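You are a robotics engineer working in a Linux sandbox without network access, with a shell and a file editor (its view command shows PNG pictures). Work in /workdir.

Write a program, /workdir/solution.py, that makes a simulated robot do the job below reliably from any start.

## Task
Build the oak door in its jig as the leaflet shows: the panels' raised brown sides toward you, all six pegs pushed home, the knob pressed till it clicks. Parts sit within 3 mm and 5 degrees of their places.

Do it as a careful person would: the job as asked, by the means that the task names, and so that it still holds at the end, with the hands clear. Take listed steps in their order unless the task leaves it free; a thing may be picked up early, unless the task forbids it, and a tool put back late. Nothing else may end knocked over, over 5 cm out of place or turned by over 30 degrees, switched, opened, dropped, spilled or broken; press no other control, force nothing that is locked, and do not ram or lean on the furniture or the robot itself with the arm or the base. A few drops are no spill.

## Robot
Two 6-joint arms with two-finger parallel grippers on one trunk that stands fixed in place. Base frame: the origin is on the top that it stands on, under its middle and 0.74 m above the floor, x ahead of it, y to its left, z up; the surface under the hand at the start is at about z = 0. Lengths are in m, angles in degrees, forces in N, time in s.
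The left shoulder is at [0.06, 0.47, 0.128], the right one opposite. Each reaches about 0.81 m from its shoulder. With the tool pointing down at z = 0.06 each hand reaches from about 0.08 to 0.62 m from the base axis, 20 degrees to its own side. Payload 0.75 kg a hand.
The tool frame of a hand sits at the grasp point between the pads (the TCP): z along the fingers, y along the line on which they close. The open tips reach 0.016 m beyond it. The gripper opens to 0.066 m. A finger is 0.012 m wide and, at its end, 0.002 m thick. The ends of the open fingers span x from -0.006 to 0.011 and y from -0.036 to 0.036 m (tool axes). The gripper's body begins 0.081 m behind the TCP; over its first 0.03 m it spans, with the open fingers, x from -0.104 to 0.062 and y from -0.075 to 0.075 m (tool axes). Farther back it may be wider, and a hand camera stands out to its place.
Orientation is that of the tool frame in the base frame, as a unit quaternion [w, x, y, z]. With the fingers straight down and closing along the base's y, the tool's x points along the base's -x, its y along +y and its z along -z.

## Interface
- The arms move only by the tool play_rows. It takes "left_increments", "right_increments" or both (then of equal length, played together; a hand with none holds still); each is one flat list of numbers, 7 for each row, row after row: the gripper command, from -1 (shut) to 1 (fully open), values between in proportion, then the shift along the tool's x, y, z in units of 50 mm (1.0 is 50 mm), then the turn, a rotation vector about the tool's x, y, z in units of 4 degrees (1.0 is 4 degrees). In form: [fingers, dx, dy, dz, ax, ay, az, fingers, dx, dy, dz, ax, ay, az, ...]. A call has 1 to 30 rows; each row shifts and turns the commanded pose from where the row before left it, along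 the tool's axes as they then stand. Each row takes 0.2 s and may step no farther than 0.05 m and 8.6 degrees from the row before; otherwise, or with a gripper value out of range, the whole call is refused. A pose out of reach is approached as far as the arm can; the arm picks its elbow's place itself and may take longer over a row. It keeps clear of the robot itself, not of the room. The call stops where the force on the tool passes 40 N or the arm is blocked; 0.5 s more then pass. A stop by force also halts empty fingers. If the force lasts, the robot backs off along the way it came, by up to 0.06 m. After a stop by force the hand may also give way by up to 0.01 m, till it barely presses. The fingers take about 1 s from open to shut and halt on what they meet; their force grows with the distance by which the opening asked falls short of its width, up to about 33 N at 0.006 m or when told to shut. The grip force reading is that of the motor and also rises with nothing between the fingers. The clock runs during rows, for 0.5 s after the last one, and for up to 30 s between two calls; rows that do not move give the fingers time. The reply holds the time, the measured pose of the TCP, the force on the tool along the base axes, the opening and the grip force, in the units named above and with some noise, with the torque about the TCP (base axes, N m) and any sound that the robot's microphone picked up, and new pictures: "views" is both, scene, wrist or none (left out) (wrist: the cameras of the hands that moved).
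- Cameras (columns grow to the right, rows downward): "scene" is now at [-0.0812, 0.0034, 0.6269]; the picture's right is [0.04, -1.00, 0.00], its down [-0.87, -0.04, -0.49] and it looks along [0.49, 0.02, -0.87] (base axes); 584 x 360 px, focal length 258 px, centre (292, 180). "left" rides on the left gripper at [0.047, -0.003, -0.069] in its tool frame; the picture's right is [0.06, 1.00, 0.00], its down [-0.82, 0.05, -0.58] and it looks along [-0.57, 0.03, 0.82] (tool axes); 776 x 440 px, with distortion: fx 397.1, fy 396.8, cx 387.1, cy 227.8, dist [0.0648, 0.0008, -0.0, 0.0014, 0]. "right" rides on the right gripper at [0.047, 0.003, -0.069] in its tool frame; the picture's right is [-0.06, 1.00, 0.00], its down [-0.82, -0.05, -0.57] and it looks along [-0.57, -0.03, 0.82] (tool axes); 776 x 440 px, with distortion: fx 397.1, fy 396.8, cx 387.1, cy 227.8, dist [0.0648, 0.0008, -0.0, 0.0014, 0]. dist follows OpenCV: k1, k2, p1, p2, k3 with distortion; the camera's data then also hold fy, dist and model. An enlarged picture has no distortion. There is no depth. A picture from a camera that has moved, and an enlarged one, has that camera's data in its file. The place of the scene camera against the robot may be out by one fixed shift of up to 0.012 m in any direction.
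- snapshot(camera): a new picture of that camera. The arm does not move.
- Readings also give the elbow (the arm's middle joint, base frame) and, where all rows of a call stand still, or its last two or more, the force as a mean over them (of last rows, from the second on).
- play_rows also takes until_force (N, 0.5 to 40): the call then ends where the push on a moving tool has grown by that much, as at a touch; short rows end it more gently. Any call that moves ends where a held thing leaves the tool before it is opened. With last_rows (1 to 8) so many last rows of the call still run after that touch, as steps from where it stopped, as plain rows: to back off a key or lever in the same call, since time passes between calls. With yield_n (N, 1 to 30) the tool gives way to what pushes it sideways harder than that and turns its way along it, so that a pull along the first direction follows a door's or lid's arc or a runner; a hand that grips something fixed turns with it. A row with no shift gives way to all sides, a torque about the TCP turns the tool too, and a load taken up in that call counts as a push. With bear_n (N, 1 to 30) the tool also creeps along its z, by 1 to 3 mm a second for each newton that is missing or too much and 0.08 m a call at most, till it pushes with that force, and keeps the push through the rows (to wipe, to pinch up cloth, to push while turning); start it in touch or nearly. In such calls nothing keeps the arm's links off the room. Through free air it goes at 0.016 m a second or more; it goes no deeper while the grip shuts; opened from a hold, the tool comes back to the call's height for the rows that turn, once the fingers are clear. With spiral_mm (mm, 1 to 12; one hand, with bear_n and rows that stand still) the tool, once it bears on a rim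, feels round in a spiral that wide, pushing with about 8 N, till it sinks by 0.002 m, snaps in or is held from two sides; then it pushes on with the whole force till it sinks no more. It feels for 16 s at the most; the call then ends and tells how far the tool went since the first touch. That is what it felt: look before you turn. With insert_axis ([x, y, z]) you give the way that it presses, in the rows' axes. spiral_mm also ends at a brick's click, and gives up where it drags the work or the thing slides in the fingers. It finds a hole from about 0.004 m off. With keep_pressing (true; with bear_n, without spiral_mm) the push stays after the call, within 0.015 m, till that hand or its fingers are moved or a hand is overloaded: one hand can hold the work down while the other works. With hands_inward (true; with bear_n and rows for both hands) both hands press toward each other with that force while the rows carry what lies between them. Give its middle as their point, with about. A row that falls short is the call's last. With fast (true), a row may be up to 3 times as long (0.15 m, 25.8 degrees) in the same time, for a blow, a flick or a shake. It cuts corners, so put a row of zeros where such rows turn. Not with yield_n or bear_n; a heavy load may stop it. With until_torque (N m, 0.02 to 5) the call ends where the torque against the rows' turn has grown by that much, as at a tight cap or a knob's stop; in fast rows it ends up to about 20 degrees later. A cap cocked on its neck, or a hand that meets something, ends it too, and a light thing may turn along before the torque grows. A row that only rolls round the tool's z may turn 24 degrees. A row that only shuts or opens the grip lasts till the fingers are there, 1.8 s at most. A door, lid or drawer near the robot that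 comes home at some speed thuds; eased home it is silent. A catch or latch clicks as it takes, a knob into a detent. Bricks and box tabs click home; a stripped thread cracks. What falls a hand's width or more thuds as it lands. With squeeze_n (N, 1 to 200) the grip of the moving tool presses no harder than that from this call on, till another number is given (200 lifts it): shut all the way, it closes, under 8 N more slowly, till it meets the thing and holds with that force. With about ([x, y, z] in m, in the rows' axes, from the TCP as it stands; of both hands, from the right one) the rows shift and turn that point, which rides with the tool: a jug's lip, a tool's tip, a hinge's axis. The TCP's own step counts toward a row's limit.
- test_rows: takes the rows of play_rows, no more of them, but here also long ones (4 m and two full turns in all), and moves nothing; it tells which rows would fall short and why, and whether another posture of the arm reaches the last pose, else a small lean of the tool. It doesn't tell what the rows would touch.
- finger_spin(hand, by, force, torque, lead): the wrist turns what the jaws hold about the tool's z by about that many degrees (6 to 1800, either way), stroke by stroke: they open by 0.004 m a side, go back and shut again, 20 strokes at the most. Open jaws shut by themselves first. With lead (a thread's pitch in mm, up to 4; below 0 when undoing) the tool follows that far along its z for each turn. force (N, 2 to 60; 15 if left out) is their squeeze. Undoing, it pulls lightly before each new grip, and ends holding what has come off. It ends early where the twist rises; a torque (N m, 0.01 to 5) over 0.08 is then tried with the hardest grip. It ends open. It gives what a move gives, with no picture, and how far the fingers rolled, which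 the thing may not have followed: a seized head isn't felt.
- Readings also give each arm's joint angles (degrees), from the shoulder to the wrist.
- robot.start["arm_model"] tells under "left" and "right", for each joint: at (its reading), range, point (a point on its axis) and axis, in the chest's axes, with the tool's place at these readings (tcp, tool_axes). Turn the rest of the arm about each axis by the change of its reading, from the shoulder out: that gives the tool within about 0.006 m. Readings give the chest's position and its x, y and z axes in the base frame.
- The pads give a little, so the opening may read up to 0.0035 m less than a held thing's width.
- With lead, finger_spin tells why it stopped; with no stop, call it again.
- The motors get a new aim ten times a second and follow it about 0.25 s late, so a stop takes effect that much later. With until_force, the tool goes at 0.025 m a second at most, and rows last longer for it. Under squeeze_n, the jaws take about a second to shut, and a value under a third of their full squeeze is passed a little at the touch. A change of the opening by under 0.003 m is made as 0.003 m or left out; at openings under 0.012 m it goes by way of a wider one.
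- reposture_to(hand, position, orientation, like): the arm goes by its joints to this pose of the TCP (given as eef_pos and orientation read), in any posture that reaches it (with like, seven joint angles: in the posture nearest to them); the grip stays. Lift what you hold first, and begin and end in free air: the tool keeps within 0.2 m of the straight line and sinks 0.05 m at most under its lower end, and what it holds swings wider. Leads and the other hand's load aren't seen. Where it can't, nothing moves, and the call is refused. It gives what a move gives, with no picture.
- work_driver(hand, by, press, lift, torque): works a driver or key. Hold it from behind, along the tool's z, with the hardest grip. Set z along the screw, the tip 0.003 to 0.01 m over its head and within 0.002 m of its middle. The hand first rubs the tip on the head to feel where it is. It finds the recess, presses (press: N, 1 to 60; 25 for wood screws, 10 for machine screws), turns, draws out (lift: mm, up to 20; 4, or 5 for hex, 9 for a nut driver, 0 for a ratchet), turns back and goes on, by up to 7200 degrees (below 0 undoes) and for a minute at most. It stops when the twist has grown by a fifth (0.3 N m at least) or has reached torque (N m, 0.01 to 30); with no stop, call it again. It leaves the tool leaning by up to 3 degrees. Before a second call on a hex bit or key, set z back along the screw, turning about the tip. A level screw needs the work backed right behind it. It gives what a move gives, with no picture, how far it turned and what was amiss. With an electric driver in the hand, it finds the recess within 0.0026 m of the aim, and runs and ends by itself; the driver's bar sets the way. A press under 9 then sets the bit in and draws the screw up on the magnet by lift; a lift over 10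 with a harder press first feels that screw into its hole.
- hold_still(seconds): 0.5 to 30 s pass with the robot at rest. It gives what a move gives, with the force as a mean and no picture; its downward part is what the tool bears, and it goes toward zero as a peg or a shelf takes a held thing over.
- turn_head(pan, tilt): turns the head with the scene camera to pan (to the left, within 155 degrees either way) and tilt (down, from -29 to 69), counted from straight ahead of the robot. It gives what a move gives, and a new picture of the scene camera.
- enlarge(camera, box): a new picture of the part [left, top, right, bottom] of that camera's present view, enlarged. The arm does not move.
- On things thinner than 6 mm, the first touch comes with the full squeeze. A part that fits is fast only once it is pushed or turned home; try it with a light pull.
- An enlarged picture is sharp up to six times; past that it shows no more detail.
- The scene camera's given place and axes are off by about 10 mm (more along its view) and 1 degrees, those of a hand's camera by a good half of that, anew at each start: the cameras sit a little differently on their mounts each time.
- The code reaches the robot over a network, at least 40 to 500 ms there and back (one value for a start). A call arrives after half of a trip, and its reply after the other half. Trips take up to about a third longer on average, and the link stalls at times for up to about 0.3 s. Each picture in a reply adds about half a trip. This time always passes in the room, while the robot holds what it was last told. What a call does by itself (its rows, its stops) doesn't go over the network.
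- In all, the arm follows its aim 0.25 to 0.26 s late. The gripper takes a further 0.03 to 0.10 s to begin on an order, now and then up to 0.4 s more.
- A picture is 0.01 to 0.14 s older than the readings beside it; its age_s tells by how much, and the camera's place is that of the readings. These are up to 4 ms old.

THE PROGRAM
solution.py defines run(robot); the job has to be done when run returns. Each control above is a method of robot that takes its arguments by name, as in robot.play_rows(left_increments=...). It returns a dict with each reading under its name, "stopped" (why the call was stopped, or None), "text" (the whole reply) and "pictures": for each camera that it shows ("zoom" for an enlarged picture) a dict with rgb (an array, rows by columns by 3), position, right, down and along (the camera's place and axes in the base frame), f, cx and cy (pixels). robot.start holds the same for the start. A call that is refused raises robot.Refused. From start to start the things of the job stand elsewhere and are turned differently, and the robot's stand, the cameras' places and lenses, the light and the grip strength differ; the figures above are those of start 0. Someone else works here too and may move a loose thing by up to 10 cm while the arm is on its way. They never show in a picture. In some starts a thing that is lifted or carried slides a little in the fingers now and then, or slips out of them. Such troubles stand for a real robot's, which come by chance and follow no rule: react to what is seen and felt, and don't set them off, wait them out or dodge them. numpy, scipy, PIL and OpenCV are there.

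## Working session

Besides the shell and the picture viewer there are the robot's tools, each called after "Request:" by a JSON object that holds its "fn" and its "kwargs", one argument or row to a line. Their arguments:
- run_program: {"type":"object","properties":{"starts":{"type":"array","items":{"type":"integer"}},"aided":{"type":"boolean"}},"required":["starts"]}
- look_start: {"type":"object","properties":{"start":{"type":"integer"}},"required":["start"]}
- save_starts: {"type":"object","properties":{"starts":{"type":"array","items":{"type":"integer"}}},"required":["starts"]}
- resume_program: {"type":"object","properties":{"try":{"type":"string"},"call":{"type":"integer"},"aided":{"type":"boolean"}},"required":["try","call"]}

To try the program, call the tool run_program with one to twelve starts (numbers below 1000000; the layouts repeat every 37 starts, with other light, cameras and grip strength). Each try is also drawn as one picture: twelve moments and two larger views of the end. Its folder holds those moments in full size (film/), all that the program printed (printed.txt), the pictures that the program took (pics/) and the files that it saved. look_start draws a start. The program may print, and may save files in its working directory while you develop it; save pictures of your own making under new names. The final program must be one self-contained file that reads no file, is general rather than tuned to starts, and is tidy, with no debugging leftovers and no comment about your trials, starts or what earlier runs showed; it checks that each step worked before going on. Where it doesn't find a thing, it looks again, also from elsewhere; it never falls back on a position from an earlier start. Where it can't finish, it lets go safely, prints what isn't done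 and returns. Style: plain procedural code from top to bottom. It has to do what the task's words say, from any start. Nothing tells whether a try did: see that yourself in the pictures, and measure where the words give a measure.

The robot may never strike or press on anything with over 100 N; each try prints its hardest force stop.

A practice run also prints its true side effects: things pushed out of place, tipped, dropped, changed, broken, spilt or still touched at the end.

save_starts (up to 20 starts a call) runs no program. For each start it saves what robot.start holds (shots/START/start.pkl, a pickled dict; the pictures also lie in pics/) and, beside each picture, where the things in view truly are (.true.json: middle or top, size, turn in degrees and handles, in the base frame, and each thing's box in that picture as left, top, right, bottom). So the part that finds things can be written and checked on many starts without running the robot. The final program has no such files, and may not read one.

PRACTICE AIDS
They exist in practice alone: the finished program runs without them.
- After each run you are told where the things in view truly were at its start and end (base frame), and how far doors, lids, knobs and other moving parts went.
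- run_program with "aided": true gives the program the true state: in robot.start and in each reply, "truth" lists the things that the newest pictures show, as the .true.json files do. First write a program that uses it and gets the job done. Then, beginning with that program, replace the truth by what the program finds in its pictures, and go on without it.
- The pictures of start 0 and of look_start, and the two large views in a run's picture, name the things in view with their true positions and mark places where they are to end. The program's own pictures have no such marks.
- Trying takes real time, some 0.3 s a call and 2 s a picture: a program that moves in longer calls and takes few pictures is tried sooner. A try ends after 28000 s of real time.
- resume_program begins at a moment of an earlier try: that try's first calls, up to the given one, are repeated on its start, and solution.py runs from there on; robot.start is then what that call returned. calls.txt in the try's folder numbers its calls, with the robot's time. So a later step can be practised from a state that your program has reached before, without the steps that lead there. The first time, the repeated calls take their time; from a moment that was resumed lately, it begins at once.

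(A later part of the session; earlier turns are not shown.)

```bash
cd /workdir; cat src/d_kit.py src/o_door.py src/z_main.py; cat dev/pegplan.py
```

```text
# ---------------------------------------------------------------- the kit
# Fixtures are given in the jig's axes: origin on the table under its middle, x away from the robot, y along it.
# A part's axes are those that it has in the finished door, with the origin at its middle.

RAIL_PITCH = 157.5 * MM
BAYS = (-RAIL_PITCH / 2, RAIL_PITCH / 2)


def jig_block(xs, ys):
    top = corners_of((xs[0] + 3, xs[1] - 3), (ys[0] + 3, ys[1] - 3), [44])
    return solid(corners_of(xs, ys, (12, 39.5)) + top, PINE)


def jig_shape():
    solids = [box((-50, 50), (-210, 210), (0, 12), BOARD)]
    for side in (-1, 1):
        solids += [jig_block(about(22 * s, 12), about(79 * side, 30)) for s in (-1, 1)]
        solids.append(jig_block((-20, 20), about(192.5 * side, 12)))
    return shape(solids)


def peg_rack_shape():
    solids = [box((0, 109), (-87.5, 87.5), (0, 6), PINE)]
    solids += [box((x, x + 19), (-87.5, 87.5), (6, 44), PINE) for x in (0, 90)]
    return shape(solids)


def stile_rack_shape():
    solids = [box((-12, 12), (-103, 103), (0, 6), PINE)]
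    for y in (-115, 115):
        solids.append(box((-55, 55), about(y, 12), (0, 8), PINE))
        solids += [box(xs, about(y, 12), (8, 18), PINE) for xs in ((-55, -40), (-20, 20), (40, 55))]
    return shape(solids)


def stand_shape():
    solids = [box(xs, (-105, 105), (0, 34), PINE) for xs in ((-105, -89.2), (-80.8, -65))]
    solids += [box((-89.2, -80.8), ys, (0, 34), PINE) for ys in ((-105, -89.5), (-60.5, -14.5), (14.5, 60.5), (89.5, 105))]
    solids += [box(xs, (-30, 30), (0, 6), PINE) for xs in ((-65, -16), (16, 59))]
    for x in (0, 75):
        solids.append(box(about(x, 16), (-80, 80), (0, 9), PINE))
        for side in (-1, 1):
            solids.append(box(about(x, 16), (65.3 * side, 80 * side), (9, 50), PINE))
            solids.append(box(about(x + 10 * side, 6), (-57.5, 57.5), (9, 18), PINE))
            solids += [box(about(x + 10 * s, 6), (57.5 * side, 65.3 * side), (9, 50), PINE) for s in (-1, 1)]
    return shape(solids)


def stile_shape(up, knob_at=None):
    """up is 1 where the groove opens upward and -1 where it opens downward."""
    solids = [box(xs, (-180, 180), (-22.5, 22.5), OAK) for xs in ((-9.5, -3.8), (3.8, 9.5))]
    solids.append(box((-3.8, 3.8), (-180, 180), (-22.5 * up, -7.5 * up), OAK))
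    for side in (-1, 1):
        solids.append(box((-3.8, 3.8), (171.4 * side, 180 * side), (-7.5 * up, 22.5 * up), OAK))
        solids.append(box((-3.8, 3.8), (13.9 * side, 143.6 * side), (-7.5 * up, 13.5 * up), OAK))
    holes = [(y, 5.5 * up, 4.2) for y in (-157.5, 0, 157.5)] + ([] if knob_at is None else [(knob_at, 2.5, 4.2)])
    return shape(solids, [hole + (x,) for hole in holes for x in (-9.5, 9.5)])


def rail_shape(grooves):
    """grooves: the sides (-1, 1) along y that have one."""
    solids = [box(xs, (-22.5, 22.5), (-62.5, 62.5), OAK) for xs in ((-9.5, -3.8), (3.8, 9.5))]
    solids.append(box((-3.8, 3.8), [side * (13.5 if side in grooves else 22.5) for side in (-1, 1)], (-62.5, 62.5), OAK))
    for end in (-1, 1):
        solids.append(solid(corners_of((-3.5, 3.5), (-13.5, 13.5), (62.5 * end, 86.5 * end))
                            + corners_of((-1.9, 1.9), (-11.2, 11.2), [90.5 * end]), OAK))
    return shape(solids, [(0, z, 4.4, x) for z in (-79.5, 79.5) for x in (-3.5, 3.5)])


def panel_shape():
    return shape([solid(corners_of((-3.2, 3.2), (-64, 64), (-67.5, 67.5)) + corners_of((-2, 2), (-62.7, 62.7), (-70.5, 70.5)), BURL),
                  solid(corners_of([-3.2], (-54.5, 54.5), (-61, 61)) + corners_of([-7.5], (-38.5, 38.5), (-45, 45)), BURL),
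                  box((-9, -7.5), (-38.3, 38.3), (-44.8, 44.8), BURL), box((3.2, 5.1), (-54, 54), (-60.4, 60.4), OAK)])


def peg_shape():
    """The origin is where the head meets the shank."""
    return shape([turned_solid([(-18, 5.8), (-16.7, 7.1), (-15.5, 7.5), (0, 7.5)], WALNUT),
                  turned_solid([(0, 3.9), (20, 3.9), (24, 2)], WALNUT, 16)])


def knob_shape():
    head = [(-26, 3), (-25.4, 7.5), (-24.2, 10.8), (-22.6, 12.5), (-20.8, 13.1), (-14.8, 13.1), (-8.8, 7.3)]
    return shape([turned_solid(head, BRASS), turned_solid([(-8.8, 7.3), (-6, 7.3)], BRASS),
                  turned_solid([(-6, 7.3), (-1, 9), (0, 9)], BRASS), turned_solid([(0, 3.9), (11, 3.9)], BRASS)])


def leaflet_shape():
    """A tent of card, in slices so that boxes round them fit it closely."""
    def level(z):
        return corners_of(about(0, 96.5 - 95 * z / 265), (-210, 210), [z])
    return shape([solid(level(z) + level(z + 53), PAPER) for z in range(0, 265, 53)])


FIXTURES = {"jig": (jig_shape(), (0, 0, 0)), "peg rack": (peg_rack_shape(), (-0.075, 0.335, 0)),
            "stile rack": (stile_rack_shape(), (0.13, 0.19, 0)), "stand": (stand_shape(), (0.01, -0.33, 0))}
PEG_HOMES = [(0.015, 0.2675 + 0.045 * i) for i in range(2)] + [(-0.075, 0.2675 + 0.045 * i) for i in range(4)]
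PLAIN_STILE, KNOB_STILE = stile_shape(1), stile_shape(-1, -80)
RAILS = {grooves: rail_shape(grooves) for grooves in ((), (-1,), (1,), (-1, 1))}
PANEL, PEG, KNOB, LEAFLET = panel_shape(), peg_shape(), knob_shape(), leaflet_shape()



# ---------------------------------------------------------------- the door

def lower_pose(cell):
    """Where the plain stile is, or is to be."""
    return place(cell.lower) if cell.lower.done else place(cell.jig) @ pose((0, 0, 0.0345))


def door_axes(cell):
    """The plain stile's middle with the jig's axes."""
    return pose(lower_pose(cell)[:3, 3], place(cell.jig)[:3, :3])


def free_seats(parts, seats):
    return [seat for seat in seats if not any(p.done and norm(place(p)[:3, 3] - seat.poses[0][:3, 3]) < 0.02 for p in parts)]


def seats_for(cell, part):
    """The seats that are open to the part."""
    D = door_axes(cell)
    if part is cell.lower:
        return [seat_of("jig", [D, D @ HALF_TURNS[2]], -EZ, (44, 32, 24))]
    if part.kind == "rail":
        seats = [seat_of("mortise", [D @ pose((0, end * RAIL_PITCH, 0.085)) @ S for S in [np.eye(4)] + HALF_TURNS
                                     if end == 0 or S[1, 1] * part.grooves[0] == -end], -EZ, (40, 28, 21.5), mates=[cell.lower])
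                 for end in ((0,) if len(part.grooves) == 2 else (-1, 1))]
        return free_seats(cell.rails, seats)
    if part.kind == "panel":
        seats = [seat_of("bay", [D @ pose((0, y, 0.085))], -EZ, (175, 133, 30), mates=cell.rails) for y in BAYS[::-1]]
        return free_seats(cell.panels, seats)[:1]
    if part is cell.upper:
        return [seat_of("top", [D @ pose((0, 0, 0.17))], -EZ, (40, 28, 21.5), mates=cell.rails + cell.panels)]
    U = pose(place(cell.upper)[:3, 3], D[:3, :3])
    if part.kind == "peg":
        seats = [seat_of("hole", [T @ pose((-0.0095, end * RAIL_PITCH, z))], EX, (36, 24, 11), worth, [stile] + cell.rails, play)
                 for T, z, stile, worth, play in ((D, 0.0055, cell.lower, 1.2, 0.002), (U, -0.0055, cell.upper, 0.0, 0.012))
                 for end in (-1, 0, 1)]
        return free_seats(cell.pegs, seats)
    return [seat_of("hole", [U @ pose((-0.0095, -0.08, 0.0025))], EX, (23, 11, 4), 0.0, [cell.upper] + cell.rails, 0.012)]


def lies_on(upper, lower):
    """Whether lifting the lower part would meet the upper one."""
    boxes, points = boxes_of([upper]), apply(place(lower), surface_points(lower.shape, 0.004))
    boxes.middles[0, 2] = -2
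    return min(box_gaps(boxes, points + h * EZ, 0.02).min() for h in (0.006, 0.012, 0.02, 0.03)) < -1.5 * MM


def clear_the_way(cell):
    """Lay aside, topmost first, each rail that is in the way or would be out of reach once the others stand."""
    D = door_axes(cell)
    ghosts = [thing("", PLAIN_STILE, D)] + [thing("", RAILS[()], D @ pose((0, end * RAIL_PITCH, 0.085))) for end in (-1, 0, 1)]
    settled = []
    for _ in range(9):
        loose = [r for r in cell.rails if not r.done and all(r is not s for s in settled)]
        if not loose:
            return
        park_free_arms(cell)
        loose.sort(key=lambda r: (r is not cell.arms["left"].load and r is not cell.arms["right"].load,
                                  any(lies_on(other, r) for other in loose if other is not r), -place(r)[2, 3]))
        for rail in loose:
            seats = seats_for(cell, rail)
            aside = place(rail)[2, 3] > 0.0125 or (not cell.lower.done and lies_on(rail, cell.lower))
            cell.ghosts = ghosts
            plan = None if aside else best_plan(cell, rail, seats)
            if plan and plan.put.seat.name != "table":
                settled.append(rail)
                break
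            cell.ghosts = []
            takes = direct_plans(cell, rail, [])[0]
            cell.ghosts = ghosts
            plan = table_plan(cell, rail, takes, direct_plans(cell, rail, seats)[1])
            cell.ghosts = []
            if plan:
                carry_out(cell, rail, plan)
                if rail.lost:
                    raise Setback("the %s has moved" % rail.name)
                break
        cell.ghosts = []


def steps_of(cell):
    return [[cell.lower], cell.rails, cell.panels, [cell.upper], cell.pegs, [cell.knob]]


def next_part(cell):
    """The first part that isn't home, and of its group one that is in a hand. Pegs that crept out wait for a knob in the hand."""
    if holder_of(cell, cell.knob):
        return cell.knob
    for group in steps_of(cell):
        waiting = [part for part in group if not part.done]
        if waiting:
            return next((part for part in waiting if holder_of(cell, part)), waiting[0])
    return None


def built_in(cell, part):
    """Whether a later part holds this one in its seat."""
    later = {"rail": [cell.upper], "panel": [cell.upper], "stile": cell.rails if part is cell.lower else cell.pegs}
    return any(p.done for p in later.get(part.kind, []))


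def check_seats(cell):
    """Look whether the seated parts that could come out are still home, from the head and if need be from close by."""
    for part in [p for p in cell.parts if p.done and not built_in(cell, p)]:
        before, views = place(part), [head_look(cell, part.home[:3, 3], head_zoom(part))]
        left = seated_fit(cell, part, views)
        put(part, before)
        if left is None or left > 2.5 * MM:
            part.steady = False
            left = seated_fit(cell, part, [frozen(views[0])] + look_round(cell, apply(before, part.skin), [], 2))
            part.done = part.steady = left is not None and left < 2.5 * MM
            part.lost, part.rest = left is None, before
            park_free_arms(cell)


def check_loose(cell, views):
    """Look whether the parts that wait their turn are still where they were."""
    for part in [p for p in cell.parts if not (p.done or p.lost or is_round(p) or holder_of(cell, p))]:
        before, chosen = place(part), best_views(part, scene_of(cell), views, 2, 10)
        if chosen and (not refit(cell, part, chosen, 1.5, 1.5) or apart(part, before, place(part)) > 0.005):
            part.lost, part.rest = True, place(part)
        put(part, before)


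def find_lost(cell, views, nearby):
    """Find each part whose place isn't known; nearby tells by their names where they were last."""
    lost = [part for part in cell.parts if part.lost]
    for part in lost:
        put(part, NOWHERE)
    for part in lost:
        alike = [part] + [other for other in lost if other is not part and other.kind == part.kind != "stile"]
        guesses = [T for other in alike for T in (other.rest, other.home) if T is not None and T[2, 3] > 0]
        part.lost = not find_loose(cell, part, views, nearby.get(part.name), guesses)
        part.grooves, cell.cleared = (), False
    if any(part.lost for part in lost):
        raise Setback("the %s is nowhere to be seen" % next(part.name for part in lost if part.lost))
    rails = [rail for rail in cell.rails if not rail.grooves]
    if rails:
        read_grooves(cell, rails, views)


def recover(cell):
    """After a setback: free the hands of what they don't hold, and find again whatever has moved."""
    for arm in cell.arms.values():
        if arm.load:
            set_fingers(cell, arm, 0)
            if not holds(arm):
                unload(arm, True)
        if arm.load is None and arm.opening < 0.01:
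            set_fingers(cell, arm, 0.025)
    nearby = {part.name: place(part)[:3, 3] for part in cell.parts if place(part)[2, 3] > -0.5}
    for part in cell.parts:
        if part.lost:
            put(part, NOWHERE)
    park_free_arms(cell)
    check_seats(cell)
    views = [frozen(v) for v in table_views(cell)]
    check_loose(cell, views)
    find_lost(cell, views, nearby)


# ---------------------------------------------------------------- the job

def survey(cell):
    """Find the kit, learn the arms' errors on it, and find the parts."""
    for arm in cell.arms.values():
        draw_back(cell, arm)
    for pan, tilt in ((0, 56), (0, 50), (0, 62), (12, 56), (-12, 56)):
        cell.head = node(camera_pose(cell.robot.turn_head(pan=pan, tilt=tilt)["pictures"]["scene"]))
        overview = head_view(cell)
        found, views = find_kit(cell, overview)
        if found:
            break
    else:
        raise Setback("the jig is nowhere to be seen")
    find_leaflet(cell, overview, views)
    fill_racks(cell)
    log("kit", cell.kit.local[:3, 3] / MM, "leaflet", cell.leaflet.local[:3, 3] / MM)
    views = [frozen(v) for v in views]
    for arm in cell.arms.values():
        views += calibrate(cell, arm)
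        park(cell, arm)
    for part in cell.parts:
        chosen = best_views(part, scene_of(cell), views, 5)
        seen = chosen and refit(cell, part, chosen, 6 if part.kind == "stile" else 1.5, 1)
        part.lost = part.kind == "stile" and not seen
    for k in range(3):
        cell.rails.append(new_part(cell, "rail", "rail %d" % (k + 1), RAILS[()], 0.07, NOWHERE))
        cell.rails[-1].lost = True
    find_lost(cell, views, {})


def build_door(cell):
    """Seat the parts in their order. After a setback, look what has happened and go on from there."""
    setbacks, checked = 0, False
    while setbacks < 7 and not (checked and next_part(cell) is None):
        try:
            if setbacks or any(part.lost for part in cell.parts):
                recover(cell)
            part, checked = next_part(cell), False
            if part is None:
                park_free_arms(cell)
                check_seats(cell)
                checked = True
                continue
            for arm in cell.arms.values():
                if arm.load and arm.load is not part:
                    empty_hand(cell, arm)
            if not cell.cleared and (part is cell.lower or part.kind == "rail"):
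                clear_the_way(cell)
                cell.cleared = True
            seat_part(cell, part, seats_for(cell, part))
            setbacks = 0
            for arm in cell.arms.values():
                arm.barred.clear()
        except Setback as setback:
            log("SETBACK", setback)
            print("Setback:", setback)
            setbacks += 1


def empty_hand(cell, arm):
    """Lay down what the hand still holds, and draw the arm back."""
    if arm.load:
        part = arm.load
        plan = table_plan(cell, part, *direct_plans(cell, part, []))
        if plan:
            lay_down(cell, arm, plan.put.pose)
        else:
            lowest = apply(place(part), part.skin)[:, 2].min()
            slide(cell, arm, shifted(place(arm.tool), -lowest * EZ), 0.006, free=False)
            let_go(cell, arm, part)
    park(cell, arm)


def run(robot):
    cell = new_cell(robot)
    try:
        survey(cell)
        build_door(cell)
    except Setback as setback:
        print("Setback:", setback)
    for arm in cell.arms.values():
        try:
            empty_hand(cell, arm)
        except Setback as setback:
            print("Setback:", setback)
    undone = [part.name for part in cell.parts if not part.done] if cell.parts else ["the whole door"]
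    print("Not done: " + ", ".join(undone) if undone else "The door is built.")
from off import *
from multiprocessing import Pool
lib.log=lambda *a:None
def job(a):
    run,dx,dy=a
    cell=load_cp('runs/016_start14/cp_knobstile*');other=load_cp('runs/016_start%d/cp_start*'%run)
    sh=np.array([0.3+dx,-0.02+dy,0])-cell.kit.local[:3,3];sh[2]=0
    cell.kit.local=shifted(cell.kit.local,sh)
    for t in cell.parts+[cell.leaflet]:
        if t.parent is None: t.local=shifted(t.local,sh)
    for h,arm in cell.arms.items(): arm.build=other.arms[h].build;arm.q=PARK[h];pose_arm(arm)
    out=[]
    for k in range(7):
        part=next_part(cell);t=time.time()
        plan=best_plan(cell,part,seats_for(cell,part))
        if plan is None: out.append('NONE');part.done=True;put(part,NOWHERE);continue
        tag=''
        if plan.put.seat.name=='table':
            put(part,plan.put.pose);plan=best_plan(cell,part,seats_for(cell,part));tag='T'
        P=plan.put.pose;T=P@plan.grip.pose;D=inv(door_axes(cell))@P
        out.append('%s%s%s%+d:%.0f%s(%.1f)'%(tag,plan.arm.hand[0],'lo' if D[2,3]<0.1 else 'up',round(D[1,3]/0.157),math.degrees(math.asin(T[0,2])),'' if T[0,0]>0 else 'b',plan.merit))
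        put(part,P);part.done=True
    return a,out
if __name__=='__main__':
    with Pool(4) as p:
        for a,o in p.imap(job,[(r,dx,dy) for k,(dx,dy) in enumerate([(dx,dy) for dx in (0,0.05) for dy in (-0.15,-0.1,-0.05,0,0.05,0.1,0.15)]) for r in ([14,16,18,24,3,19][k%6],)]): print(a,*o,flush=True)
```

```bash
cd /workdir; cat src/l_grip.py
```

```text
# ---------------------------------------------------------------- choosing grips
# A grip is a pose of the tool in a part's axes. A seat is where a part is to go, and the straight way into it.

TIP, EYE = np.array([3.4, 0, 16.5]) * MM, np.array([47, 0, -69]) * MM
ROLLS = [pose(rotation=rot(EX * angle * DEG)) for angle in range(0, 360, 15)]


def grips_at(middle, closing, angles, beyond, width, opening, worth=0.0):
    """Grips that close along that axis on the middle (mm), with the tips beyond it; angle 0 points down the part's z."""
    zero = -EZ if closing != 2 else EY
    grips = []
    for angle in angles:
        along = rot(np.eye(3)[closing] * angle * DEG) @ zero
        for sign in (1, -1):
            G = frame((0, 0, 0), sign * np.eye(3)[closing], along)
            G[:3, 3] = np.array(middle) * MM + beyond * MM * along - G[:3, :3] @ TIP
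            grips.append(Record(pose=G, closing=closing, middle=np.array(middle) * MM, width=width * MM, opening=opening * MM,
                                worth=worth))
    return grips


def grips_of(kind):
    round_about, grips = range(0, 360, 15), []
    if kind == "rail":
        for z in (-45, -30, -15, 0, 15, 30, 45):
            worth = -(z / 36) ** 2
            for angles, beyond in (((75, 90, 105, 255, 270, 285), 6), ((45, 60, 120, 135, 225, 240, 300, 315), 4.6)):
                grips += grips_at((0, 0, z), 1, angles, beyond, 45, 66, worth)
            grips += grips_at((0, 0, z), 1, (15, 30, 150, 165, 195, 210, 330, 345), 8, 45, 66, worth - 0.3)
            grips += grips_at((0, 0, z), 0, round_about, 8, 19, 40, worth)
            for side in (-1, 1):
                grips += grips_at((0, 11 * side, z), 0, np.arange(-45, 46, 15) - 90 * side, 3, 19, 29, worth - 0.7)
    if kind == "stile":
        for y in (-60, -45, -30, -15, 0, 15, 30, 45, 60):
            grips += grips_at((0, y, 5), 0, range(-50, 51, 10), 7, 19, 40, -(y / 35) ** 2)
            grips += grips_at((0, y, 11), 0, range(-45, 46, 15), 3, 19, 29, -0.7 - (y / 35) ** 2)
            grips += grips_at((0, y, -5), 0, range(135, 226, 15), 7, 19, 40, -(y / 35) ** 2)
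            grips += grips_at((0, y, 0), 2, (45, 60, 90, 120, 135, 225, 240, 270, 300, 315), 5, 45, 66, -1 - (y / 35) ** 2)
    if kind == "panel":
        for y in (-27, -14, 0, 14, 27):
            grips += grips_at((-1.9, y, 35), 0, range(-80, 81, 8), 6, 14.2, 36, -abs(y) / 60)
    if kind == "peg":
        grips += grips_at((-10, 0, 0), 1, range(7, -91, -8), 3.5, 15, 30)
        grips += grips_at((-6.5, 0, 0), 1, (15, 23, 31), 3.5, 15, 26, -0.3)
    if kind == "knob":
        grips += grips_at((-17.8, 0, 0), 1, range(15, -91, -8), 4.5, 26.2, 42)
    return grips


GRIPS = {kind: grips_of(kind) for kind in ("rail", "stile", "panel", "peg", "knob")}
POKES = grips_at((0, 0, 0), 1, range(-34, -83, -12), 0, 0, 0)


def likenesses(part):
    """The turns of a part, in its own axes, that its grips don't cover and that leave it looking the same."""
    return ROLLS if is_round(part) else [np.eye(4)]


def seat_of(name, poses, axis, stages, worth=0.0, mates=(), play=0.0):
    """stages: how far (mm) before home the part is clear of all, first meets its mates, and is safely caught by them.

    play: how far the mates give way along the axis before they bear."""
    clear, depth, caught = np.array(stages) * MM
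    return Record(name=name, poses=poses, axis=axis, clear=clear, depth=depth, caught=caught, worth=worth, mates=list(mates), play=play)


def ease(arm, q):
    """0 where the arm moves freely at this posture, and less toward its joints' ends, its full stretch and a straight wrist."""
    return -(max(0, 1 - joint_room(q) / (20 * DEG)) ** 2 + max(0, (STRETCHED - q[2]) / (25 * DEG) + 0.8) ** 2
             + max(0, 1 - (q[4] - JOINT_LOW[4]) / (25 * DEG)) ** 2)


def stations(arm, poses):
    """The joint sets at these tool poses, if straight ways lead from each to the next."""
    sets = []
    for T in poses:
        q = posture(arm.build, T, 3 * DEG)
        if q is None or (sets and np.abs(q - sets[-1]).max() > 70 * DEG):
            return None
        sets.append(q)
    return sets


def backed(T, by):
    return T @ pose((0, 0, -by))


def stand_off(part):
    return 0.06 if part.kind == "panel" else 0.045


def way_out(cell, part):
    """The shift that takes the part clear of what it lies on or in."""
    T = place(part)
    boxes = boxes_of([t for t in scene_of(cell) if t is not part])
    if is_round(part):
        shank = np.arange(0, part.shape.high[0], MM)
        buried = shank[box_gaps(boxes, apply(T, np.outer(shank, EX)), 0.02) < -1.5 * MM]
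        if len(buried):
            return -T[:3, 0] * (part.shape.high[0] - buried[0] + 0.0065)
    points, best = apply(T, part.skin), None
    for side in [np.zeros(3)] + [rot_z(a * DEG) @ EX * lean for lean in (0.35, 0.9) for a in range(0, 360, 45)]:
        heights = np.r_[2, 5, 9, 14, 20, 27, 35, 45, 56, np.arange(70, 70 if side.any() else 190, 15)] * MM
        gaps = np.array([box_gaps(boxes, points + unit(EZ + side) * h, 0.02) for h in heights])
        clear = np.flatnonzero((gaps.min(1) > 0.008) & (heights > 0.025))
        k = clear[0] if len(clear) else 8
        sunk = (np.minimum(box_gaps(boxes, points, 0.02), 0) - gaps[:k + 1]).max()
        merit = -max(sunk, 0.3 * MM) / MM - 0.3 * norm(side) + min(gaps[k].min(), 0.008) / 0.008 - heights[k] / 0.2
        if best is None or merit > best[0]:
            best = merit, unit(EZ + side) * heights[k]
    return best[1]


def hand_spaces(cell, arm, part, at, spare):
    """For each opening that the part's grips use: the space with the part at that pose."""
    other = other_arm(cell, arm)
    things = [t for t in scene_of(cell) + (other.parts if travel(other.q, PARK[other.hand]) < 0.05 else []) if t is not part]
    things.append(thing(part.name, part.shape, at))
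    things += [t for t in cell.ghosts if norm(place(t)[:3, 3] - at[:3, 3]) > 0.01]
    return {g.opening: space_of(arm, things, min(g.opening, g.width + spare))
            for g in {g.opening: g for g in part.grips}.values()}


def approach_merit(arm, space, T, back, shift):
    """How good it is to come straight to the tool pose from behind, and to move from it by the shift; or None."""
    sets = stations(arm, [backed(T, back), T, shifted(T, shift)])
    if sets is None:
        return None
    room = clearance(space, sets[1], 0.07)
    if room < 1.2 * MM:
        return None
    around = min(clearance(space, q, 0.07) for q in (sets[0], sets[2], (sets[0] + sets[1]) / 2, (sets[1] + sets[2]) / 2))
    if around < 1.5 * MM:
        return None
    return min(room, 0.005) / 0.008 - (max(0.0, 0.006 - around) / 0.004) ** 2 + min(ease(arm, q) for q in sets)


def takings(cell, arm, part, at, shift, grips):
    """For each of the grips (by index) that can take the part from the pose: its merit and the part's pose to use."""
    spaces, found = hand_spaces(cell, arm, part, at, 1.0), {}
    for k in grips:
        g = part.grips[k]
        for S in likenesses(part):
            T = at @ S @ g.pose
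            merit = approach_merit(arm, spaces[g.opening], T, stand_off(part), shift) if T[2, 2] < 0.3 else None
            if merit is not None:
                merit += g.worth - 0.8 * abs(T[2, 1])
                if k not in found or merit > found[k].merit:
                    found[k] = Record(merit=merit, likeness=S)
    return found


def puttings(cell, arm, part, seats, grips):
    """For each of the grips (by index) that can put the part into a seat: its merit, that seat and the part's pose."""
    found = {}
    for seat in seats:
        for P in seat.poses:
            spaces = hand_spaces(cell, arm, part, P, 0.01)
            for k in grips:
                g = part.grips[k]
                for S in likenesses(part):
                    T = P @ S @ g.pose
                    shift = -seat.axis * seat.clear
                    merit = approach_merit(arm, spaces[g.opening], T, stand_off(part) * 0.7, shift) if T[2, 2] < 0.3 else None
                    if merit is not None:
                        merit += seat.worth + g.worth + seat_worth(part, seat, P @ S, T)
                        if k not in found or merit > found[k].merit:
                            found[k] = Record(merit=merit, seat=seat, pose=P @ S)
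    return found


def seat_worth(part, seat, P, T):
    """A rail is best held low and with the camera above the fingers, and a peg so that its head doesn't hide its tip."""
    if part.kind == "rail" and seat.name != "table":
        return -(apply(T, TIP)[2] - P[2, 3]) / 0.04 + T[2, 0]
    if seat.name == "hole":
        sight = unit(P[:3, 3] - apply(T, EYE))
        return -(max(0.0, 40 - math.acos(sight @ seat.axis) / DEG) / 18) ** 2
    return 0.0


def best_poke(cell, part):
    """The arm, and its tool's pose, with which the edge of the shut fingertips best bears on a round part that is home."""
    back, axis, found = apply(part.home, part.shape.low * EX), part.seat.axis, []
    for arm in [arm for arm in cell.arms.values() if arm.load is None]:
        space = space_for(cell, arm, [part], 0.0)
        for S, g in itertools.product(ROLLS[::2], POKES):
            T = S @ g.pose
            T = shifted(T, back - apply(T, TIP + 4 * MM * np.sign(T[:3, 0] @ axis) * EX))
            merit = approach_merit(arm, space, T, 0.01, -0.025 * axis) if T[2, 2] < 0.1 else None
            if merit is not None:
                found.append(Record(merit=merit + T[:3, 2] @ axis, arm=arm, pose=T, point=back))
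    return max(found, key=lambda poke: poke.merit, default=None)


def direct_plans(cell, part, seats):
    """For each arm: the grips that take the part from where it is, and those that put it into a seat."""
    part.grips, holder = list(GRIPS[part.kind]), holder_of(cell, part)
    if holder:
        part.grips.append(Record(**{**vars(holder.hold), "pose": inv(part.local), "worth": 0.0}))
        takes = {holder.hand: {len(part.grips) - 1: Record(merit=1.0, likeness=np.eye(4))}, OTHER[holder.hand]: {}}
    else:
        shift = way_out(cell, part)
        takes = {hand: takings(cell, arm, part, place(part), shift, range(len(part.grips))) for hand, arm in cell.arms.items()}
    return takes, {hand: puttings(cell, arm, part, seats, range(len(part.grips))) for hand, arm in cell.arms.items()}


def holder_of(cell, part):
    return next((arm for arm in cell.arms.values() if arm.load is part), None)


def best_pair(takes, puts):
    """The best of the grips that are in both: its merit and index."""
    return max([(take.merit + puts[k].merit, k) for k, take in takes.items() if k in puts], default=(-np.inf, None))


def best_few(found, count):
    """The best half of that many grips, and as many others spread over the rest."""
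    order = sorted(found, key=lambda k: -found[k].merit)
    rest = order[count // 2:]
    return order[:count // 2] + rest[::max(1, 2 * len(rest) // count)]


def table_seats(cell, part, count):
    """Random free places on the table where the part can rest."""
    faces = {"rail": [rot_y(90 * DEG), rot_y(-90 * DEG), rot(EX * 90 * DEG), rot(EX * -90 * DEG)],
             "stile": [np.eye(3)]}.get(part.kind, [np.eye(3)])
    boxes = boxes_of([t for t in scene_of(cell) + cell.ghosts if t is not part])
    seats = []
    for _ in range(count * 30):
        face = cell.random.integers(len(faces))
        R = rot_z(cell.random.uniform(0, 2 * math.pi)) @ faces[face]
        P = pose((cell.random.uniform(0.1, 0.55), cell.random.normal() * 0.17, -(part.skin @ R[2]).min()), R)
        if box_gaps(boxes, apply(P, part.skin) * (1, 1, 0) + 0.02 * EZ, 0.03).min() > 0.018:
            seats.append(seat_of("table", [P], -EZ, (27, 0, 0), -0.5 * (face > 1)))
            if len(seats) == count:
                break
    return seats


def table_plan(cell, part, takes, puts):
    """The best way to lay the part down where a hand can take it on to its seat; failing that, just to lay it down."""
    best = None
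    for seat in table_seats(cell, part, 120):
        P = seat.poses[0]
        onward = max(best_pair(takings(cell, arm, part, P, 0.03 * EZ, best_few(puts[hand], 12)), puts[hand])[0]
                     for hand, arm in cell.arms.items())
        onward = max(onward, -9 - 5 * norm(P[:2, 3] - (0.25, 0)))
        for hand, arm in cell.arms.items():
            if best is None or onward + 1.4 > best.merit:
                lays = puttings(cell, arm, part, [seat], best_few(takes[hand], 16))
                merit, k = best_pair(takes[hand], lays)
                if k is not None and (best is None or merit + onward > best.merit):
                    best = Record(merit=merit + onward, arm=arm, grip=part.grips[k], take=takes[hand][k], put=lays[k], meeting=None)
    return best


def hands_apart(first, second):
    """The least gap between the hands of two grips, open or shut, as either backs off."""
    palm = boxes_of([thing("palm", PALM, pose(EZ))])
    own, balls = [np.vstack([hand_balls(g.width), hand_balls(g.opening)]) for g in (first, second)]
    gaps = []
    for A, B in ((first.pose, second.pose), (backed(first.pose, 0.03), second.pose), (first.pose, backed(second.pose, 0.03))):
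        points = apply(inv(A) @ B, balls[:, :3])
        gaps += [(norm_rows(points[:, None] - own[:, :3]) - own[:, 3] - balls[:, 3:]).min(),
                 (box_gaps(palm, points + EZ, 0.1) - balls[:, 3]).min()]
    return min(gaps)


def passing_plan(cell, part, takes, puts):
    """The best way to pass the part in the air from a hand that can take it to one that can seat it."""
    grips, best = part.grips, None
    pairs = sorted(((takes[hand][a].merit + puts[OTHER[hand]][b].merit, hand, a, b) for hand in HANDS
                    for a in best_few(takes[hand], 80) for b in best_few(puts[OTHER[hand]], 24)), reverse=True)
    pairs = itertools.islice((p for p in pairs if hands_apart(grips[p[2]], grips[p[3]]) > 0.006), 25)
    things = [t for t in scene_of(cell) if t is not part]
    for merit, hand, a, b in pairs:
        giver, taker = cell.arms[hand], cell.arms[OTHER[hand]]
        for _ in range(60):
            P = pose(cell.random.uniform((0.2, -0.15, 0.25), (0.45, 0.15, 0.38)),
                     rot(cell.random.normal(size=3) * cell.random.choice([0.25, 1.0])))
            sets = [stations(arm, [P @ g.pose, backed(P @ g.pose, stand_off(part))]) for arm, g in ((giver, grips[a]), (taker, grips[b]))]
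            if None in sets:
                continue
            total = merit + min(ease(giver, q) for pair in sets for q in pair) - 0.3 * norm(rotvec(P))
            if best is not None and total < best.merit:
                continue
            held = apply(inv(grips[a].pose), part.skin)
            limbs = [limb_balls(chain(arm.build, pair[0])[1]) for arm, pair in zip((giver, taker), sets)]
            if (all(clearance(space_of(arm, things, OPEN, held if arm is giver else None), q) > 0.03
                    for arm, pair in zip((giver, taker), sets) for q in pair)
                    and norm_rows(limbs[0][:, None, :3] - limbs[1][:, :3]).min() > 0.14):
                best = Record(merit=total, arm=giver, grip=grips[a], take=takes[hand][a], meeting=P, second=grips[b],
                              put=puts[taker.hand][b])
    return best
```

```bash
cd /workdir; cat src/m_take.py src/n_seat.py
```

```text
# ---------------------------------------------------------------- taking a part and carrying it

def fit_part(cell, part, views, spread):
    """Fit the part near where it is thought to be. Gives how well the views then bear it out, from 0 to 1."""
    size = norm(part.shape.high - part.shape.low)
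    before = part.local
    spread = spread * ((1, 1, 1, 0, 1, 1) if is_round(part) else 1)
    swing = spread[:3].max() + spread[3:].max() * min(size, 0.12) / 4
    reach = int(np.clip(max(2 * swing * v.f / norm(place(v.camera)[:3, 3] - place(part)[:3, 3]) for v in views), 8, 70))
    result = fit(views, [part], scene_of(cell), [(part, spread)], (reach, 20, 8, 4) if reach > 36 else (reach, 8, 4),
                 3 if is_round(part) else 6)
    log("  fit", part.name, round(result.overall, 2), round(result.weakest, 2), result.total, mm(gap(before, part.local)), "sd", mm(np.sqrt(np.diag(result.covariance))))
    return min(result.overall, 0.35 + result.weakest) if result.total >= 20 else 0.0


def locate(cell, part, views, close, wide):
    """Fit the part within the close spread and, where that doesn't convince, the wide one. Unless made out, it stays put."""
    before = part.local
    best = fit_part(cell, part, views, close), part.local
    if best[0] < (0.5 if is_round(part) else 0.6):
        part.local = before
        fit_part(cell, part, views, wide)
        second = fit_part(cell, part, views, close), part.local
        best = second if second[0] > best[0] + 0.08 else best
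    part.local = best[1] if best[0] > 0.42 else before
    return best[0] > 0.42


def best_fit(cell, part, views, starts, spread):
    """Fit the part from each of the poses on, and keep the best. Unless made out, it stays put."""
    best = 0.42, place(part), False
    for T in starts:
        if best[0] < 0.88:
            put(part, T)
            best = max(best, (fit_part(cell, part, views, spread), place(part), True), key=lambda fitted: fitted[0])
    put(part, best[1])
    return best[2]


def refit(cell, part, views, shift, turn):
    """Locate a resting part, which is least likely to be off in height."""
    upright = np.abs(place(part)[2, :3]) > 0.9
    return locate(cell, part, views, *[slack(np.where(upright, shift / 3, shift) * k, turn * k) for k in (1, 2.5)])


def hold_slack(arm, shift, turn):
    """How far the load may have moved in the fingers: hardly along their line, and mostly round it."""
    along = np.arange(3) == arm.hold.closing
    return slack(np.where(along, min(shift / 2.5, 0.8), shift), np.where(along, turn, min(turn / 2.5, 1.6)))


def unload(arm, lost):
    part, arm.load = arm.load, None
    if part and part.parent is arm.tool:
        attach(part, None)
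        part.lost, part.rest = lost, part.rest if lost else place(part)


def holds(arm):
    return abs(arm.opening - arm.hold.width + 1.0 * MM) < 4.5 * MM


def check_hold(arm):
    if arm.load and not holds(arm):
        name = arm.load.name
        unload(arm, True)
        raise Setback("the %s is not between the fingers" % name)


def head_zoom(part):
    return {"stile": 2.0, "rail": 3.3, "panel": 3.0}.get(part.kind, 6.0)


def sight_load(cell, arm, mates=None, shift=2.0, turn=4.0, nose=None):
    """Find the load in the hand; with mates, as it lies against them and the fixtures, and most closely at its nose."""
    check_hold(arm)
    part, views = arm.load, [look(cell, arm)]
    if not is_round(part):
        views.append(head_look(cell, place(part)[:3, 3] - 0.04 * EZ, head_zoom(part)) if nose is None
                     else head_look(cell, nose, 1.5 * head_zoom(part)))
    seen = locate(cell, part, views, hold_slack(arm, shift, turn), hold_slack(arm, 7, 14))
    if seen and mates is not None:
        W = arm.wrist.local
        free = [(arm.wrist, slack(0.6, 0.15)), (part, hold_slack(arm, 0.8, 1.5))]
        fit(views, [part] + mates + cell.fixtures, scene_of(cell), free, (5, 4), 5)
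        T = place(part)
        log("  wrist", mm(gap(W, arm.wrist.local)))
        arm.wrist.local = W
        put(part, T)
    snap(views, cell)
    return seen


def shut_on(cell, arm, part, g):
    set_fingers(cell, arm, 0)
    log("  shut", arm.opening / MM)
    arm.hold = g
    if not holds(arm):
        part.lost = holder_of(cell, part) is None
        let_go(cell, arm, part, g.opening)
        raise Setback("the fingers don't get hold of the %s" % part.name)
    T = inv(place(arm.tool)) @ place(part)
    line = T[:3, g.closing] * np.sign(T[1, g.closing])
    middle = apply(T, g.middle)
    T = shifted(turned_about(T, middle, np.cross(line, EY)), -middle[1] * EY)
    arm.load, part.parent, part.local, part.steady = part, arm.tool, T, False


def reach_in(cell, arm, part, g, likeness):
    """Bring the open fingers round the part, looking at it on the way."""
    arm.grip, expected = 2 * g.opening / OPEN - 1, place(part)
    goal = posture(arm.build, backed(expected @ likeness @ g.pose, stand_off(part)))
    if goal is None:
        raise Setback("the %s is out of reach" % part.name)
    travel_to(cell, arm, goal)
    for back in (stand_off(part), 0.02, 0):
        if back < stand_off(part):
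            T = backed(place(part) @ likeness @ g.pose, back)
            slide(cell, arm, T, free=back > 0)
            home_in(cell, arm, T, apply(T, TIP), miss_weights(0.04), 1.5 * MM, 2)
        view = look(cell, arm)
        seen = refit(cell, part, [view], *((2.5, 2.5) if back == stand_off(part) else (1.0, 1.0)))
        astray = norm(gap(place(arm.tool), backed(place(part) @ likeness @ g.pose, back))[:3]) > (0.012 if back else 0.004)
        if astray or not seen:
            snap([view], cell)
            part.lost = not seen and holder_of(cell, part) is None
            if apart(part, expected, place(part)) < 0.005:
                arm.barred.append(arm.q)
            slide(cell, arm, backed(place(arm.tool), stand_off(part) - back), free=False)
            raise Setback("the fingers don't find the %s where it was" % part.name)
    snap([view], cell)
    log("  at grip", mm(gap(place(arm.tool), place(part) @ likeness @ g.pose)))


def take(cell, arm, part, g, likeness, share=1.0):
    """Grip the part and bring it that share of its way out; where it won't come, put it back."""
    part.rest = place(part)
    reach_in(cell, arm, part, g, likeness)
    put(part, place(part) @ likeness)
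    shift = way_out(cell, part) * share
    shut_on(cell, arm, part, g)
    begin, short = place(arm.tool), 0.0
    for _ in range(2):
        short = slide(cell, arm, shifted(begin, shift), 0.008, free=False, boost=short)
        if (shift - gap(begin, place(arm.tool))[:3]) @ unit(shift) < (8 if shift[2] > 0.01 else 4) * MM:
            return sight_load(cell, arm)
    arm.barred.append(arm.q)
    slide(cell, arm, begin, 0.006, free=False)
    let_go(cell, arm, part)
    raise Setback("the %s won't come out" % part.name)


def draw_forward(cell, part):
    """Draw a peg partly out of its rack, which gives the fingers room for other grips. Tells whether that could be done."""
    shift = way_out(cell, part)
    if part.kind != "peg" or norm(shift * (1, 1, 0)) < 0.024:
        return False
    found = [(taking, arm, part.grips[k]) for arm in cell.arms.values()
             for k, taking in takings(cell, arm, part, place(part), 0.38 * shift, range(len(part.grips))).items()]
    if found:
        taking, arm, g = max(found, key=lambda choice: choice[0].merit)
        take(cell, arm, part, g, taking.likeness, 0.38)
        let_go(cell, arm, part)
        refit(cell, part, [look(cell, arm)], 2, 3)
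    return bool(found)


def tool_for(arm, P):
    """The tool's pose at which its load is at P."""
    return P @ inv(arm.load.local)


def carry_to(cell, arm, P, mates=None):
    goal = posture(arm.build, tool_for(arm, P))
    if goal is None:
        raise Setback("the %s can't be brought to its place with this hold" % arm.load.name)
    travel_to(cell, arm, goal)
    if not sight_load(cell, arm, mates):
        raise Setback("the %s can't be made out in the hand" % arm.load.name)


def let_go(cell, arm, part, opening=None):
    """Open the fingers, just a little unless told otherwise, and draw them back."""
    set_fingers(cell, arm, opening or min(arm.hold.opening, arm.hold.width + 0.01))
    unload(arm, False)
    slide(cell, arm, backed(place(arm.tool), stand_off(part) * 0.7), free=False)


def lay_down(cell, arm, P):
    part = arm.load
    carry_to(cell, arm, shifted(P, 0.025 * EZ))
    slide(cell, arm, tool_for(arm, shifted(P, 0.004 * EZ)), 0.008)
    slide(cell, arm, tool_for(arm, shifted(P, -0.001 * EZ)), 0.003, free=False)
    let_go(cell, arm, part)
    put(part, P)
    view = look(cell, arm)
    part.lost = not refit(cell, part, [view], 3, 5)
    snap([view], cell)


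def pass_on(cell, giver, plan):
    part, taker = giver.load, other_arm(cell, giver)
    carry_to(cell, giver, plan.meeting)
    reach_in(cell, taker, part, plan.second, np.eye(4))
    shut_on(cell, taker, part, plan.second)
    set_fingers(cell, giver, giver.hold.opening)
    giver.load = None
    slide(cell, giver, backed(place(giver.tool), stand_off(part)), free=False)
    park(cell, giver)
    sight_load(cell, taker)


def best_plan(cell, part, seats):
    """The best way to get the part toward a seat: straight there, or by way of the table or the other hand."""
    takes, puts = direct_plans(cell, part, seats)
    (merit, k), hand = max(((best_pair(takes[hand], puts[hand]), hand) for hand in HANDS), key=lambda pair: pair[0][0])
    plans = []
    if k is not None:
        plans.append(Record(merit=merit + 2, arm=cell.arms[hand], grip=part.grips[k], take=takes[hand][k], put=puts[hand][k], meeting=None))
    if merit < max([p.merit for found in puts.values() for p in found.values()], default=0) - 1.2:
        plans.append(None if part.kind == "panel" else table_plan(cell, part, takes, puts))
        plans.append(passing_plan(cell, part, takes, puts) if part.kind in ("panel", "stile") else None)
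    return max((p for p in plans if p), key=lambda p: p.merit, default=None)


def carry_out(cell, part, plan):
    """Gives the arm that then holds the part, if it is not laid down."""
    log("PLAN", part.name, plan.arm.hand, plan.put.seat.name, plan.meeting is not None, plan.merit, "grip", plan.grip.closing, plan.grip.middle / MM, "tool z", (plan.put.pose @ plan.grip.pose)[:3, 2])
    if plan.arm.load is not part:
        take(cell, plan.arm, part, plan.grip, plan.take.likeness)
    if plan.meeting is not None:
        pass_on(cell, plan.arm, plan)
    elif plan.put.seat.name == "table":
        lay_down(cell, plan.arm, plan.put.pose)
    return holder_of(cell, part)


def park_free_arms(cell):
    for arm in cell.arms.values():
        if arm.load is None:
            park(cell, arm)


# ---------------------------------------------------------------- putting a part into its seat

def nose_of(part, P, axis):
    """The middle of the part's leading end."""
    return P[:3, 3] + axis * (part.skin @ P[:3, :3].T @ axis).max()


def way_left(part, seat, P):
    return float((P[:3, 3] - place(part)[:3, 3]) @ seat.axis)


def most_left(part, seat, P):
    """The way that the part's farthest point has left to go."""
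    return float(((apply(P, part.skin) - apply(place(part), part.skin)) @ seat.axis).max())


def seat_weights(part, seat):
    return miss_weights({"stile": 0.12, "panel": 0.06}.get(part.kind, 0.04), seat.axis)


def line_up(cell, arm, seat, P, left):
    """Bring the load onto the line into its seat, that far from home."""
    part, start = arm.load, shifted(P, -seat.axis * left)
    nose, farther = nose_of(part, start, seat.axis), way_left(part, seat, P) - left
    via = tool_for(arm, shifted(start, -seat.axis * (farther - 0.003))) if farther > 0.006 else None
    slide(cell, arm, tool_for(arm, start), 0.008, via is not None, via)
    sight_load(cell, arm, seat.mates, 1.0, 2.0, nose)
    if left > seat.depth:
        home_in(cell, arm, tool_for(arm, start), nose, seat_weights(part, seat), 0.8 * MM, 3)
    log(" lined up", mm(gap(start, place(arm.load))))


def sink(cell, arm, seat, P):
    """Step the load toward home till it is there, or two steps in a row hardly gain."""
    part, boost = arm.load, None
    for _ in range(40):
        left = way_left(part, seat, P)
        step = min(0.004 if seat.depth - left < 0.012 else 0.011 if part.kind == "panel" else 0.006, left + 0.002)
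        aim = shifted(P, seat.axis * (step - left))
        q = step_toward(arm, tool_for(arm, aim), nose_of(part, aim, seat.axis), seat_weights(part, seat))
        short = follow(cell, arm, [q], 0.006, False, 0.0 if boost is None else boost)
        check_hold(arm)
        gain = left - way_left(part, seat, P)
        log(" sink", (left - gain) / MM, mm(gap(P, place(part))), "F", arm.force)
        if left - gain < 0.5 * MM or (gain < 0.3 * step and (boost is not None or left - gain < 2.5 * MM)):
            break
        boost = short if gain < 0.3 * step else None
    relax(cell, arm)


def drooped(P, seat, left):
    """How a peg hangs in its hole with that way left to go."""
    return shifted(turned_about(shifted(P, -seat.axis * left), P[:3, 3], -EY * (1.5 * DEG + 7 * left)), -0.3 * MM * EZ)


def seated_fit(cell, part, views):
    """Look how a part that is let go lies in its seat. Gives the way that it has left to go, or None."""
    seat, P = part.seat, part.home
    along, step = np.abs(seat.axis @ P[:3, :3]) > 0.9, gap(P, place(part))
    starts = [nudged(P, step * k) for k in np.linspace(0, 1, int(np.clip(most_left(part, seat, P) / 0.004 + 1.3, 1, 5)))]
    if is_round(part):
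        starts = [drooped(P, seat, left * MM) for left in sorted((0, 4, 8, 12, 16), key=lambda left: abs(left * MM + step[:3] @ seat.axis))]
    seen = best_fit(cell, part, views, starts, slack(np.where(along, 2.5, 0.8), 2.0 if is_round(part) else 1.2))
    snap(views, cell)
    log(" seated", part.name, seen, mm(gap(P, place(part))))
    return (way_left if is_round(part) else most_left)(part, seat, P) if seen else None


def seat_views(cell, arm, part):
    return [look(cell, arm), head_look(cell, part.home[:3, 3], head_zoom(part))]


def ease_home(cell, arm, seat, P):
    """Lower a part that slides home; where it binds, loosen the fingers so that its own weight sets it right."""
    part, g = arm.load, arm.hold
    left = hover = seat.depth + (4 if part.kind == "panel" else 2.5) * MM
    asides = iter((0, 0, 2, -2, 0, 4, -4, 0))
    for attempt in range(8):
        if left == hover:
            aim = shifted(P, P[:3, 0] * next(asides) * MM)
        line_up(cell, arm, seat, aim, left)
        sink(cell, arm, seat, aim)
        sight_load(cell, arm, seat.mates, 1.5, 3.0)
        left = most_left(part, seat, P)
        off = norm(np.cross(nose_of(part, place(part), seat.axis) - nose_of(part, P, seat.axis), seat.axis))
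        log(" stopped", left / MM, off / MM)
        if left < seat.caught and off < 5 * MM:
            set_fingers(cell, arm, g.width + 0.003)
            unload(arm, False)
            left = seated_fit(cell, part, seat_views(cell, arm, part))
            if left is None or left < 2 * MM:
                return
            shut_on(cell, arm, part, g)
        left = hover if left > seat.depth - 0.012 or attempt % 3 == 2 else left + 0.006
    raise Setback("the %s won't go home" % part.name)


def left_in_hole(cell, arm, seat, P):
    """The way that a peg or the knob in the hand has left into its hole, and how far the door leans under it."""
    stile, views = seat.mates[0], [wrist_view(cell, arm)]
    above = head_look(cell, place(stile)[:3, 3], head_zoom(stile))
    upright, foot = place(stile), apply(door_axes(cell), 0.015 * EZ)
    starts = [turned_about(upright, foot, EY * lean / 0.155) for lean in np.arange(0.75 * seat.play, -MM, -0.0045)]
    put(stile, starts[0])
    best_fit(cell, stile, views + [above], starts, slack((2.5, 0.5, 0.3), (0.1, 1.0, 0.8)))
    locate(cell, arm.load, views, hold_slack(arm, 1.5, 3), hold_slack(arm, 5, 10))
    snap(views + [above], cell)
    leaning = place(stile) @ inv(upright) @ P
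    put(stile, upright)
    log(" in hole", mm(gap(leaning, place(arm.load))), "lean", mm(gap(P, leaning)))
    return way_left(arm.load, seat, leaning), gap(P, leaning)[:3] @ seat.axis


def feed_load(cell, arm, seat, P, most, feel=False):
    """Feed the load toward P with up to that force, and the door with it as far as it leans."""
    goal = shifted(P, seat.axis * (seat.play + 2 * MM))
    aim = cell, arm, tool_for(arm, goal), nose_of(arm.load, goal, seat.axis), seat.axis
    if feel:
        feel_round(*aim)
    feed(*aim, most)
    check_hold(arm)


def start_in_hole(cell, arm, seat, P):
    """Feed a peg or the knob into its hole, feeling round for it if need be, and let the door come upright again."""
    part = arm.load
    for aside, up in ((0, 0), (0, 1.6), (0, -1.6), (0, 0), (1.6, 0.5), (-1.6, 0.5), (0, 3), (0, -3)):
        aim = shifted(P, (0, aside * MM, up * MM + 0.11 * seat.play))
        aim = turned_about(aim, aim[:3, 3] + 0.6 * seat.depth * seat.axis, EY * 3 * seat.play)
        line_up(cell, arm, seat, aim, seat.depth + 2.5 * MM)
        for feel in (False, True):
            feed_load(cell, arm, seat, aim, (3 if part is cell.knob else 9) + 3 * feel, feel)
            left, lean = left_in_hole(cell, arm, seat, P)
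            if left < seat.caught:
                if part is cell.knob and not cell.clicks:
                    feed_load(cell, arm, seat, aim, 24)
                slide(cell, arm, shifted(place(arm.tool), -seat.axis * 0.8 * lean), 0.003, free=False)
                return
    raise Setback("the %s won't go into its hole" % part.name)


def check_home(cell, arm, part):
    """Look whether a part that is let go is home. The knob is when it has clicked."""
    left = seated_fit(cell, part, seat_views(cell, arm, part))
    near = left is not None and left < (2.5 if not is_round(part) else 2.0 if part.pokes else 1.0) * MM
    part.done = part.steady = cell.clicks > 0 if part is cell.knob else near
    part.lost = left is None and not part.done


def enter_seat(cell, arm, seat, P):
    """Take the load to its seat, put it in and let go; failing that, draw it out again."""
    part = arm.load
    part.seat, part.home, part.pokes, cell.clicks = seat, P, 0, 0
    carry_to(cell, arm, shifted(P, -seat.axis * seat.clear), seat.mates)
    try:
        (start_in_hole if is_round(part) else ease_home)(cell, arm, seat, P)
    except Setback:
        check_hold(arm)
        if not (part is cell.knob and cell.clicks):
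            if arm.load:
                slide(cell, arm, shifted(place(arm.tool), -seat.axis * (seat.clear - way_left(part, seat, P))), 0.008, free=False)
            raise
    let_go(cell, arm, part)
    check_home(cell, arm, part)
    if not (part.done or is_round(part)):
        raise Setback("the %s is not home" % part.name)


def caught_in_hole(cell, part):
    if not is_round(part) or part.home is None or holder_of(cell, part):
        return False
    off = gap(place(part), part.home)[:3]
    return norm(np.cross(off, part.seat.axis)) < 5 * MM and off @ part.seat.axis < part.seat.caught + 4 * MM


def press_home(cell, part, poke):
    """Push a peg or the knob home with the shut fingertips, harder at each try."""
    arm, seat = poke.arm, part.seat
    before, beyond = -seat.axis * (max(0.0, way_left(part, seat, part.home)) + 0.008), seat.axis * (seat.play + 3 * MM)
    part.pokes += 1
    set_fingers(cell, arm, 0)
    travel_to(cell, arm, posture(arm.build, shifted(poke.pose, -0.025 * seat.axis)))
    look(cell, arm)
    slide(cell, arm, shifted(poke.pose, before), 0.006)
    home_in(cell, arm, shifted(poke.pose, before), poke.point + before, miss_weights(0.02, seat.axis), 1.2 * MM, 3)
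    feed(cell, arm, shifted(poke.pose, beyond), poke.point + beyond, seat.axis, (24 if part is cell.knob else 12) + 6 * part.pokes)
    slide(cell, arm, shifted(poke.pose, -0.025 * seat.axis), 0.004, free=False)
    set_fingers(cell, arm, 0.02)
    check_home(cell, arm, part)


def seat_part(cell, part, seats):
    for _ in range(8):
        park_free_arms(cell)
        if part.lost:
            raise Setback("the %s has moved" % part.name)
        poke = best_poke(cell, part) if caught_in_hole(cell, part) and part.pokes < 3 else None
        plan = None if poke else best_plan(cell, part, seats)
        if poke:
            press_home(cell, part, poke)
        elif plan:
            arm = carry_out(cell, part, plan)
            if arm:
                enter_seat(cell, arm, plan.put.seat, plan.put.pose)
        elif not draw_forward(cell, part):
            break
        if part.done:
            return
    raise Setback("no hand can bring the %s to its place" % part.name)
```

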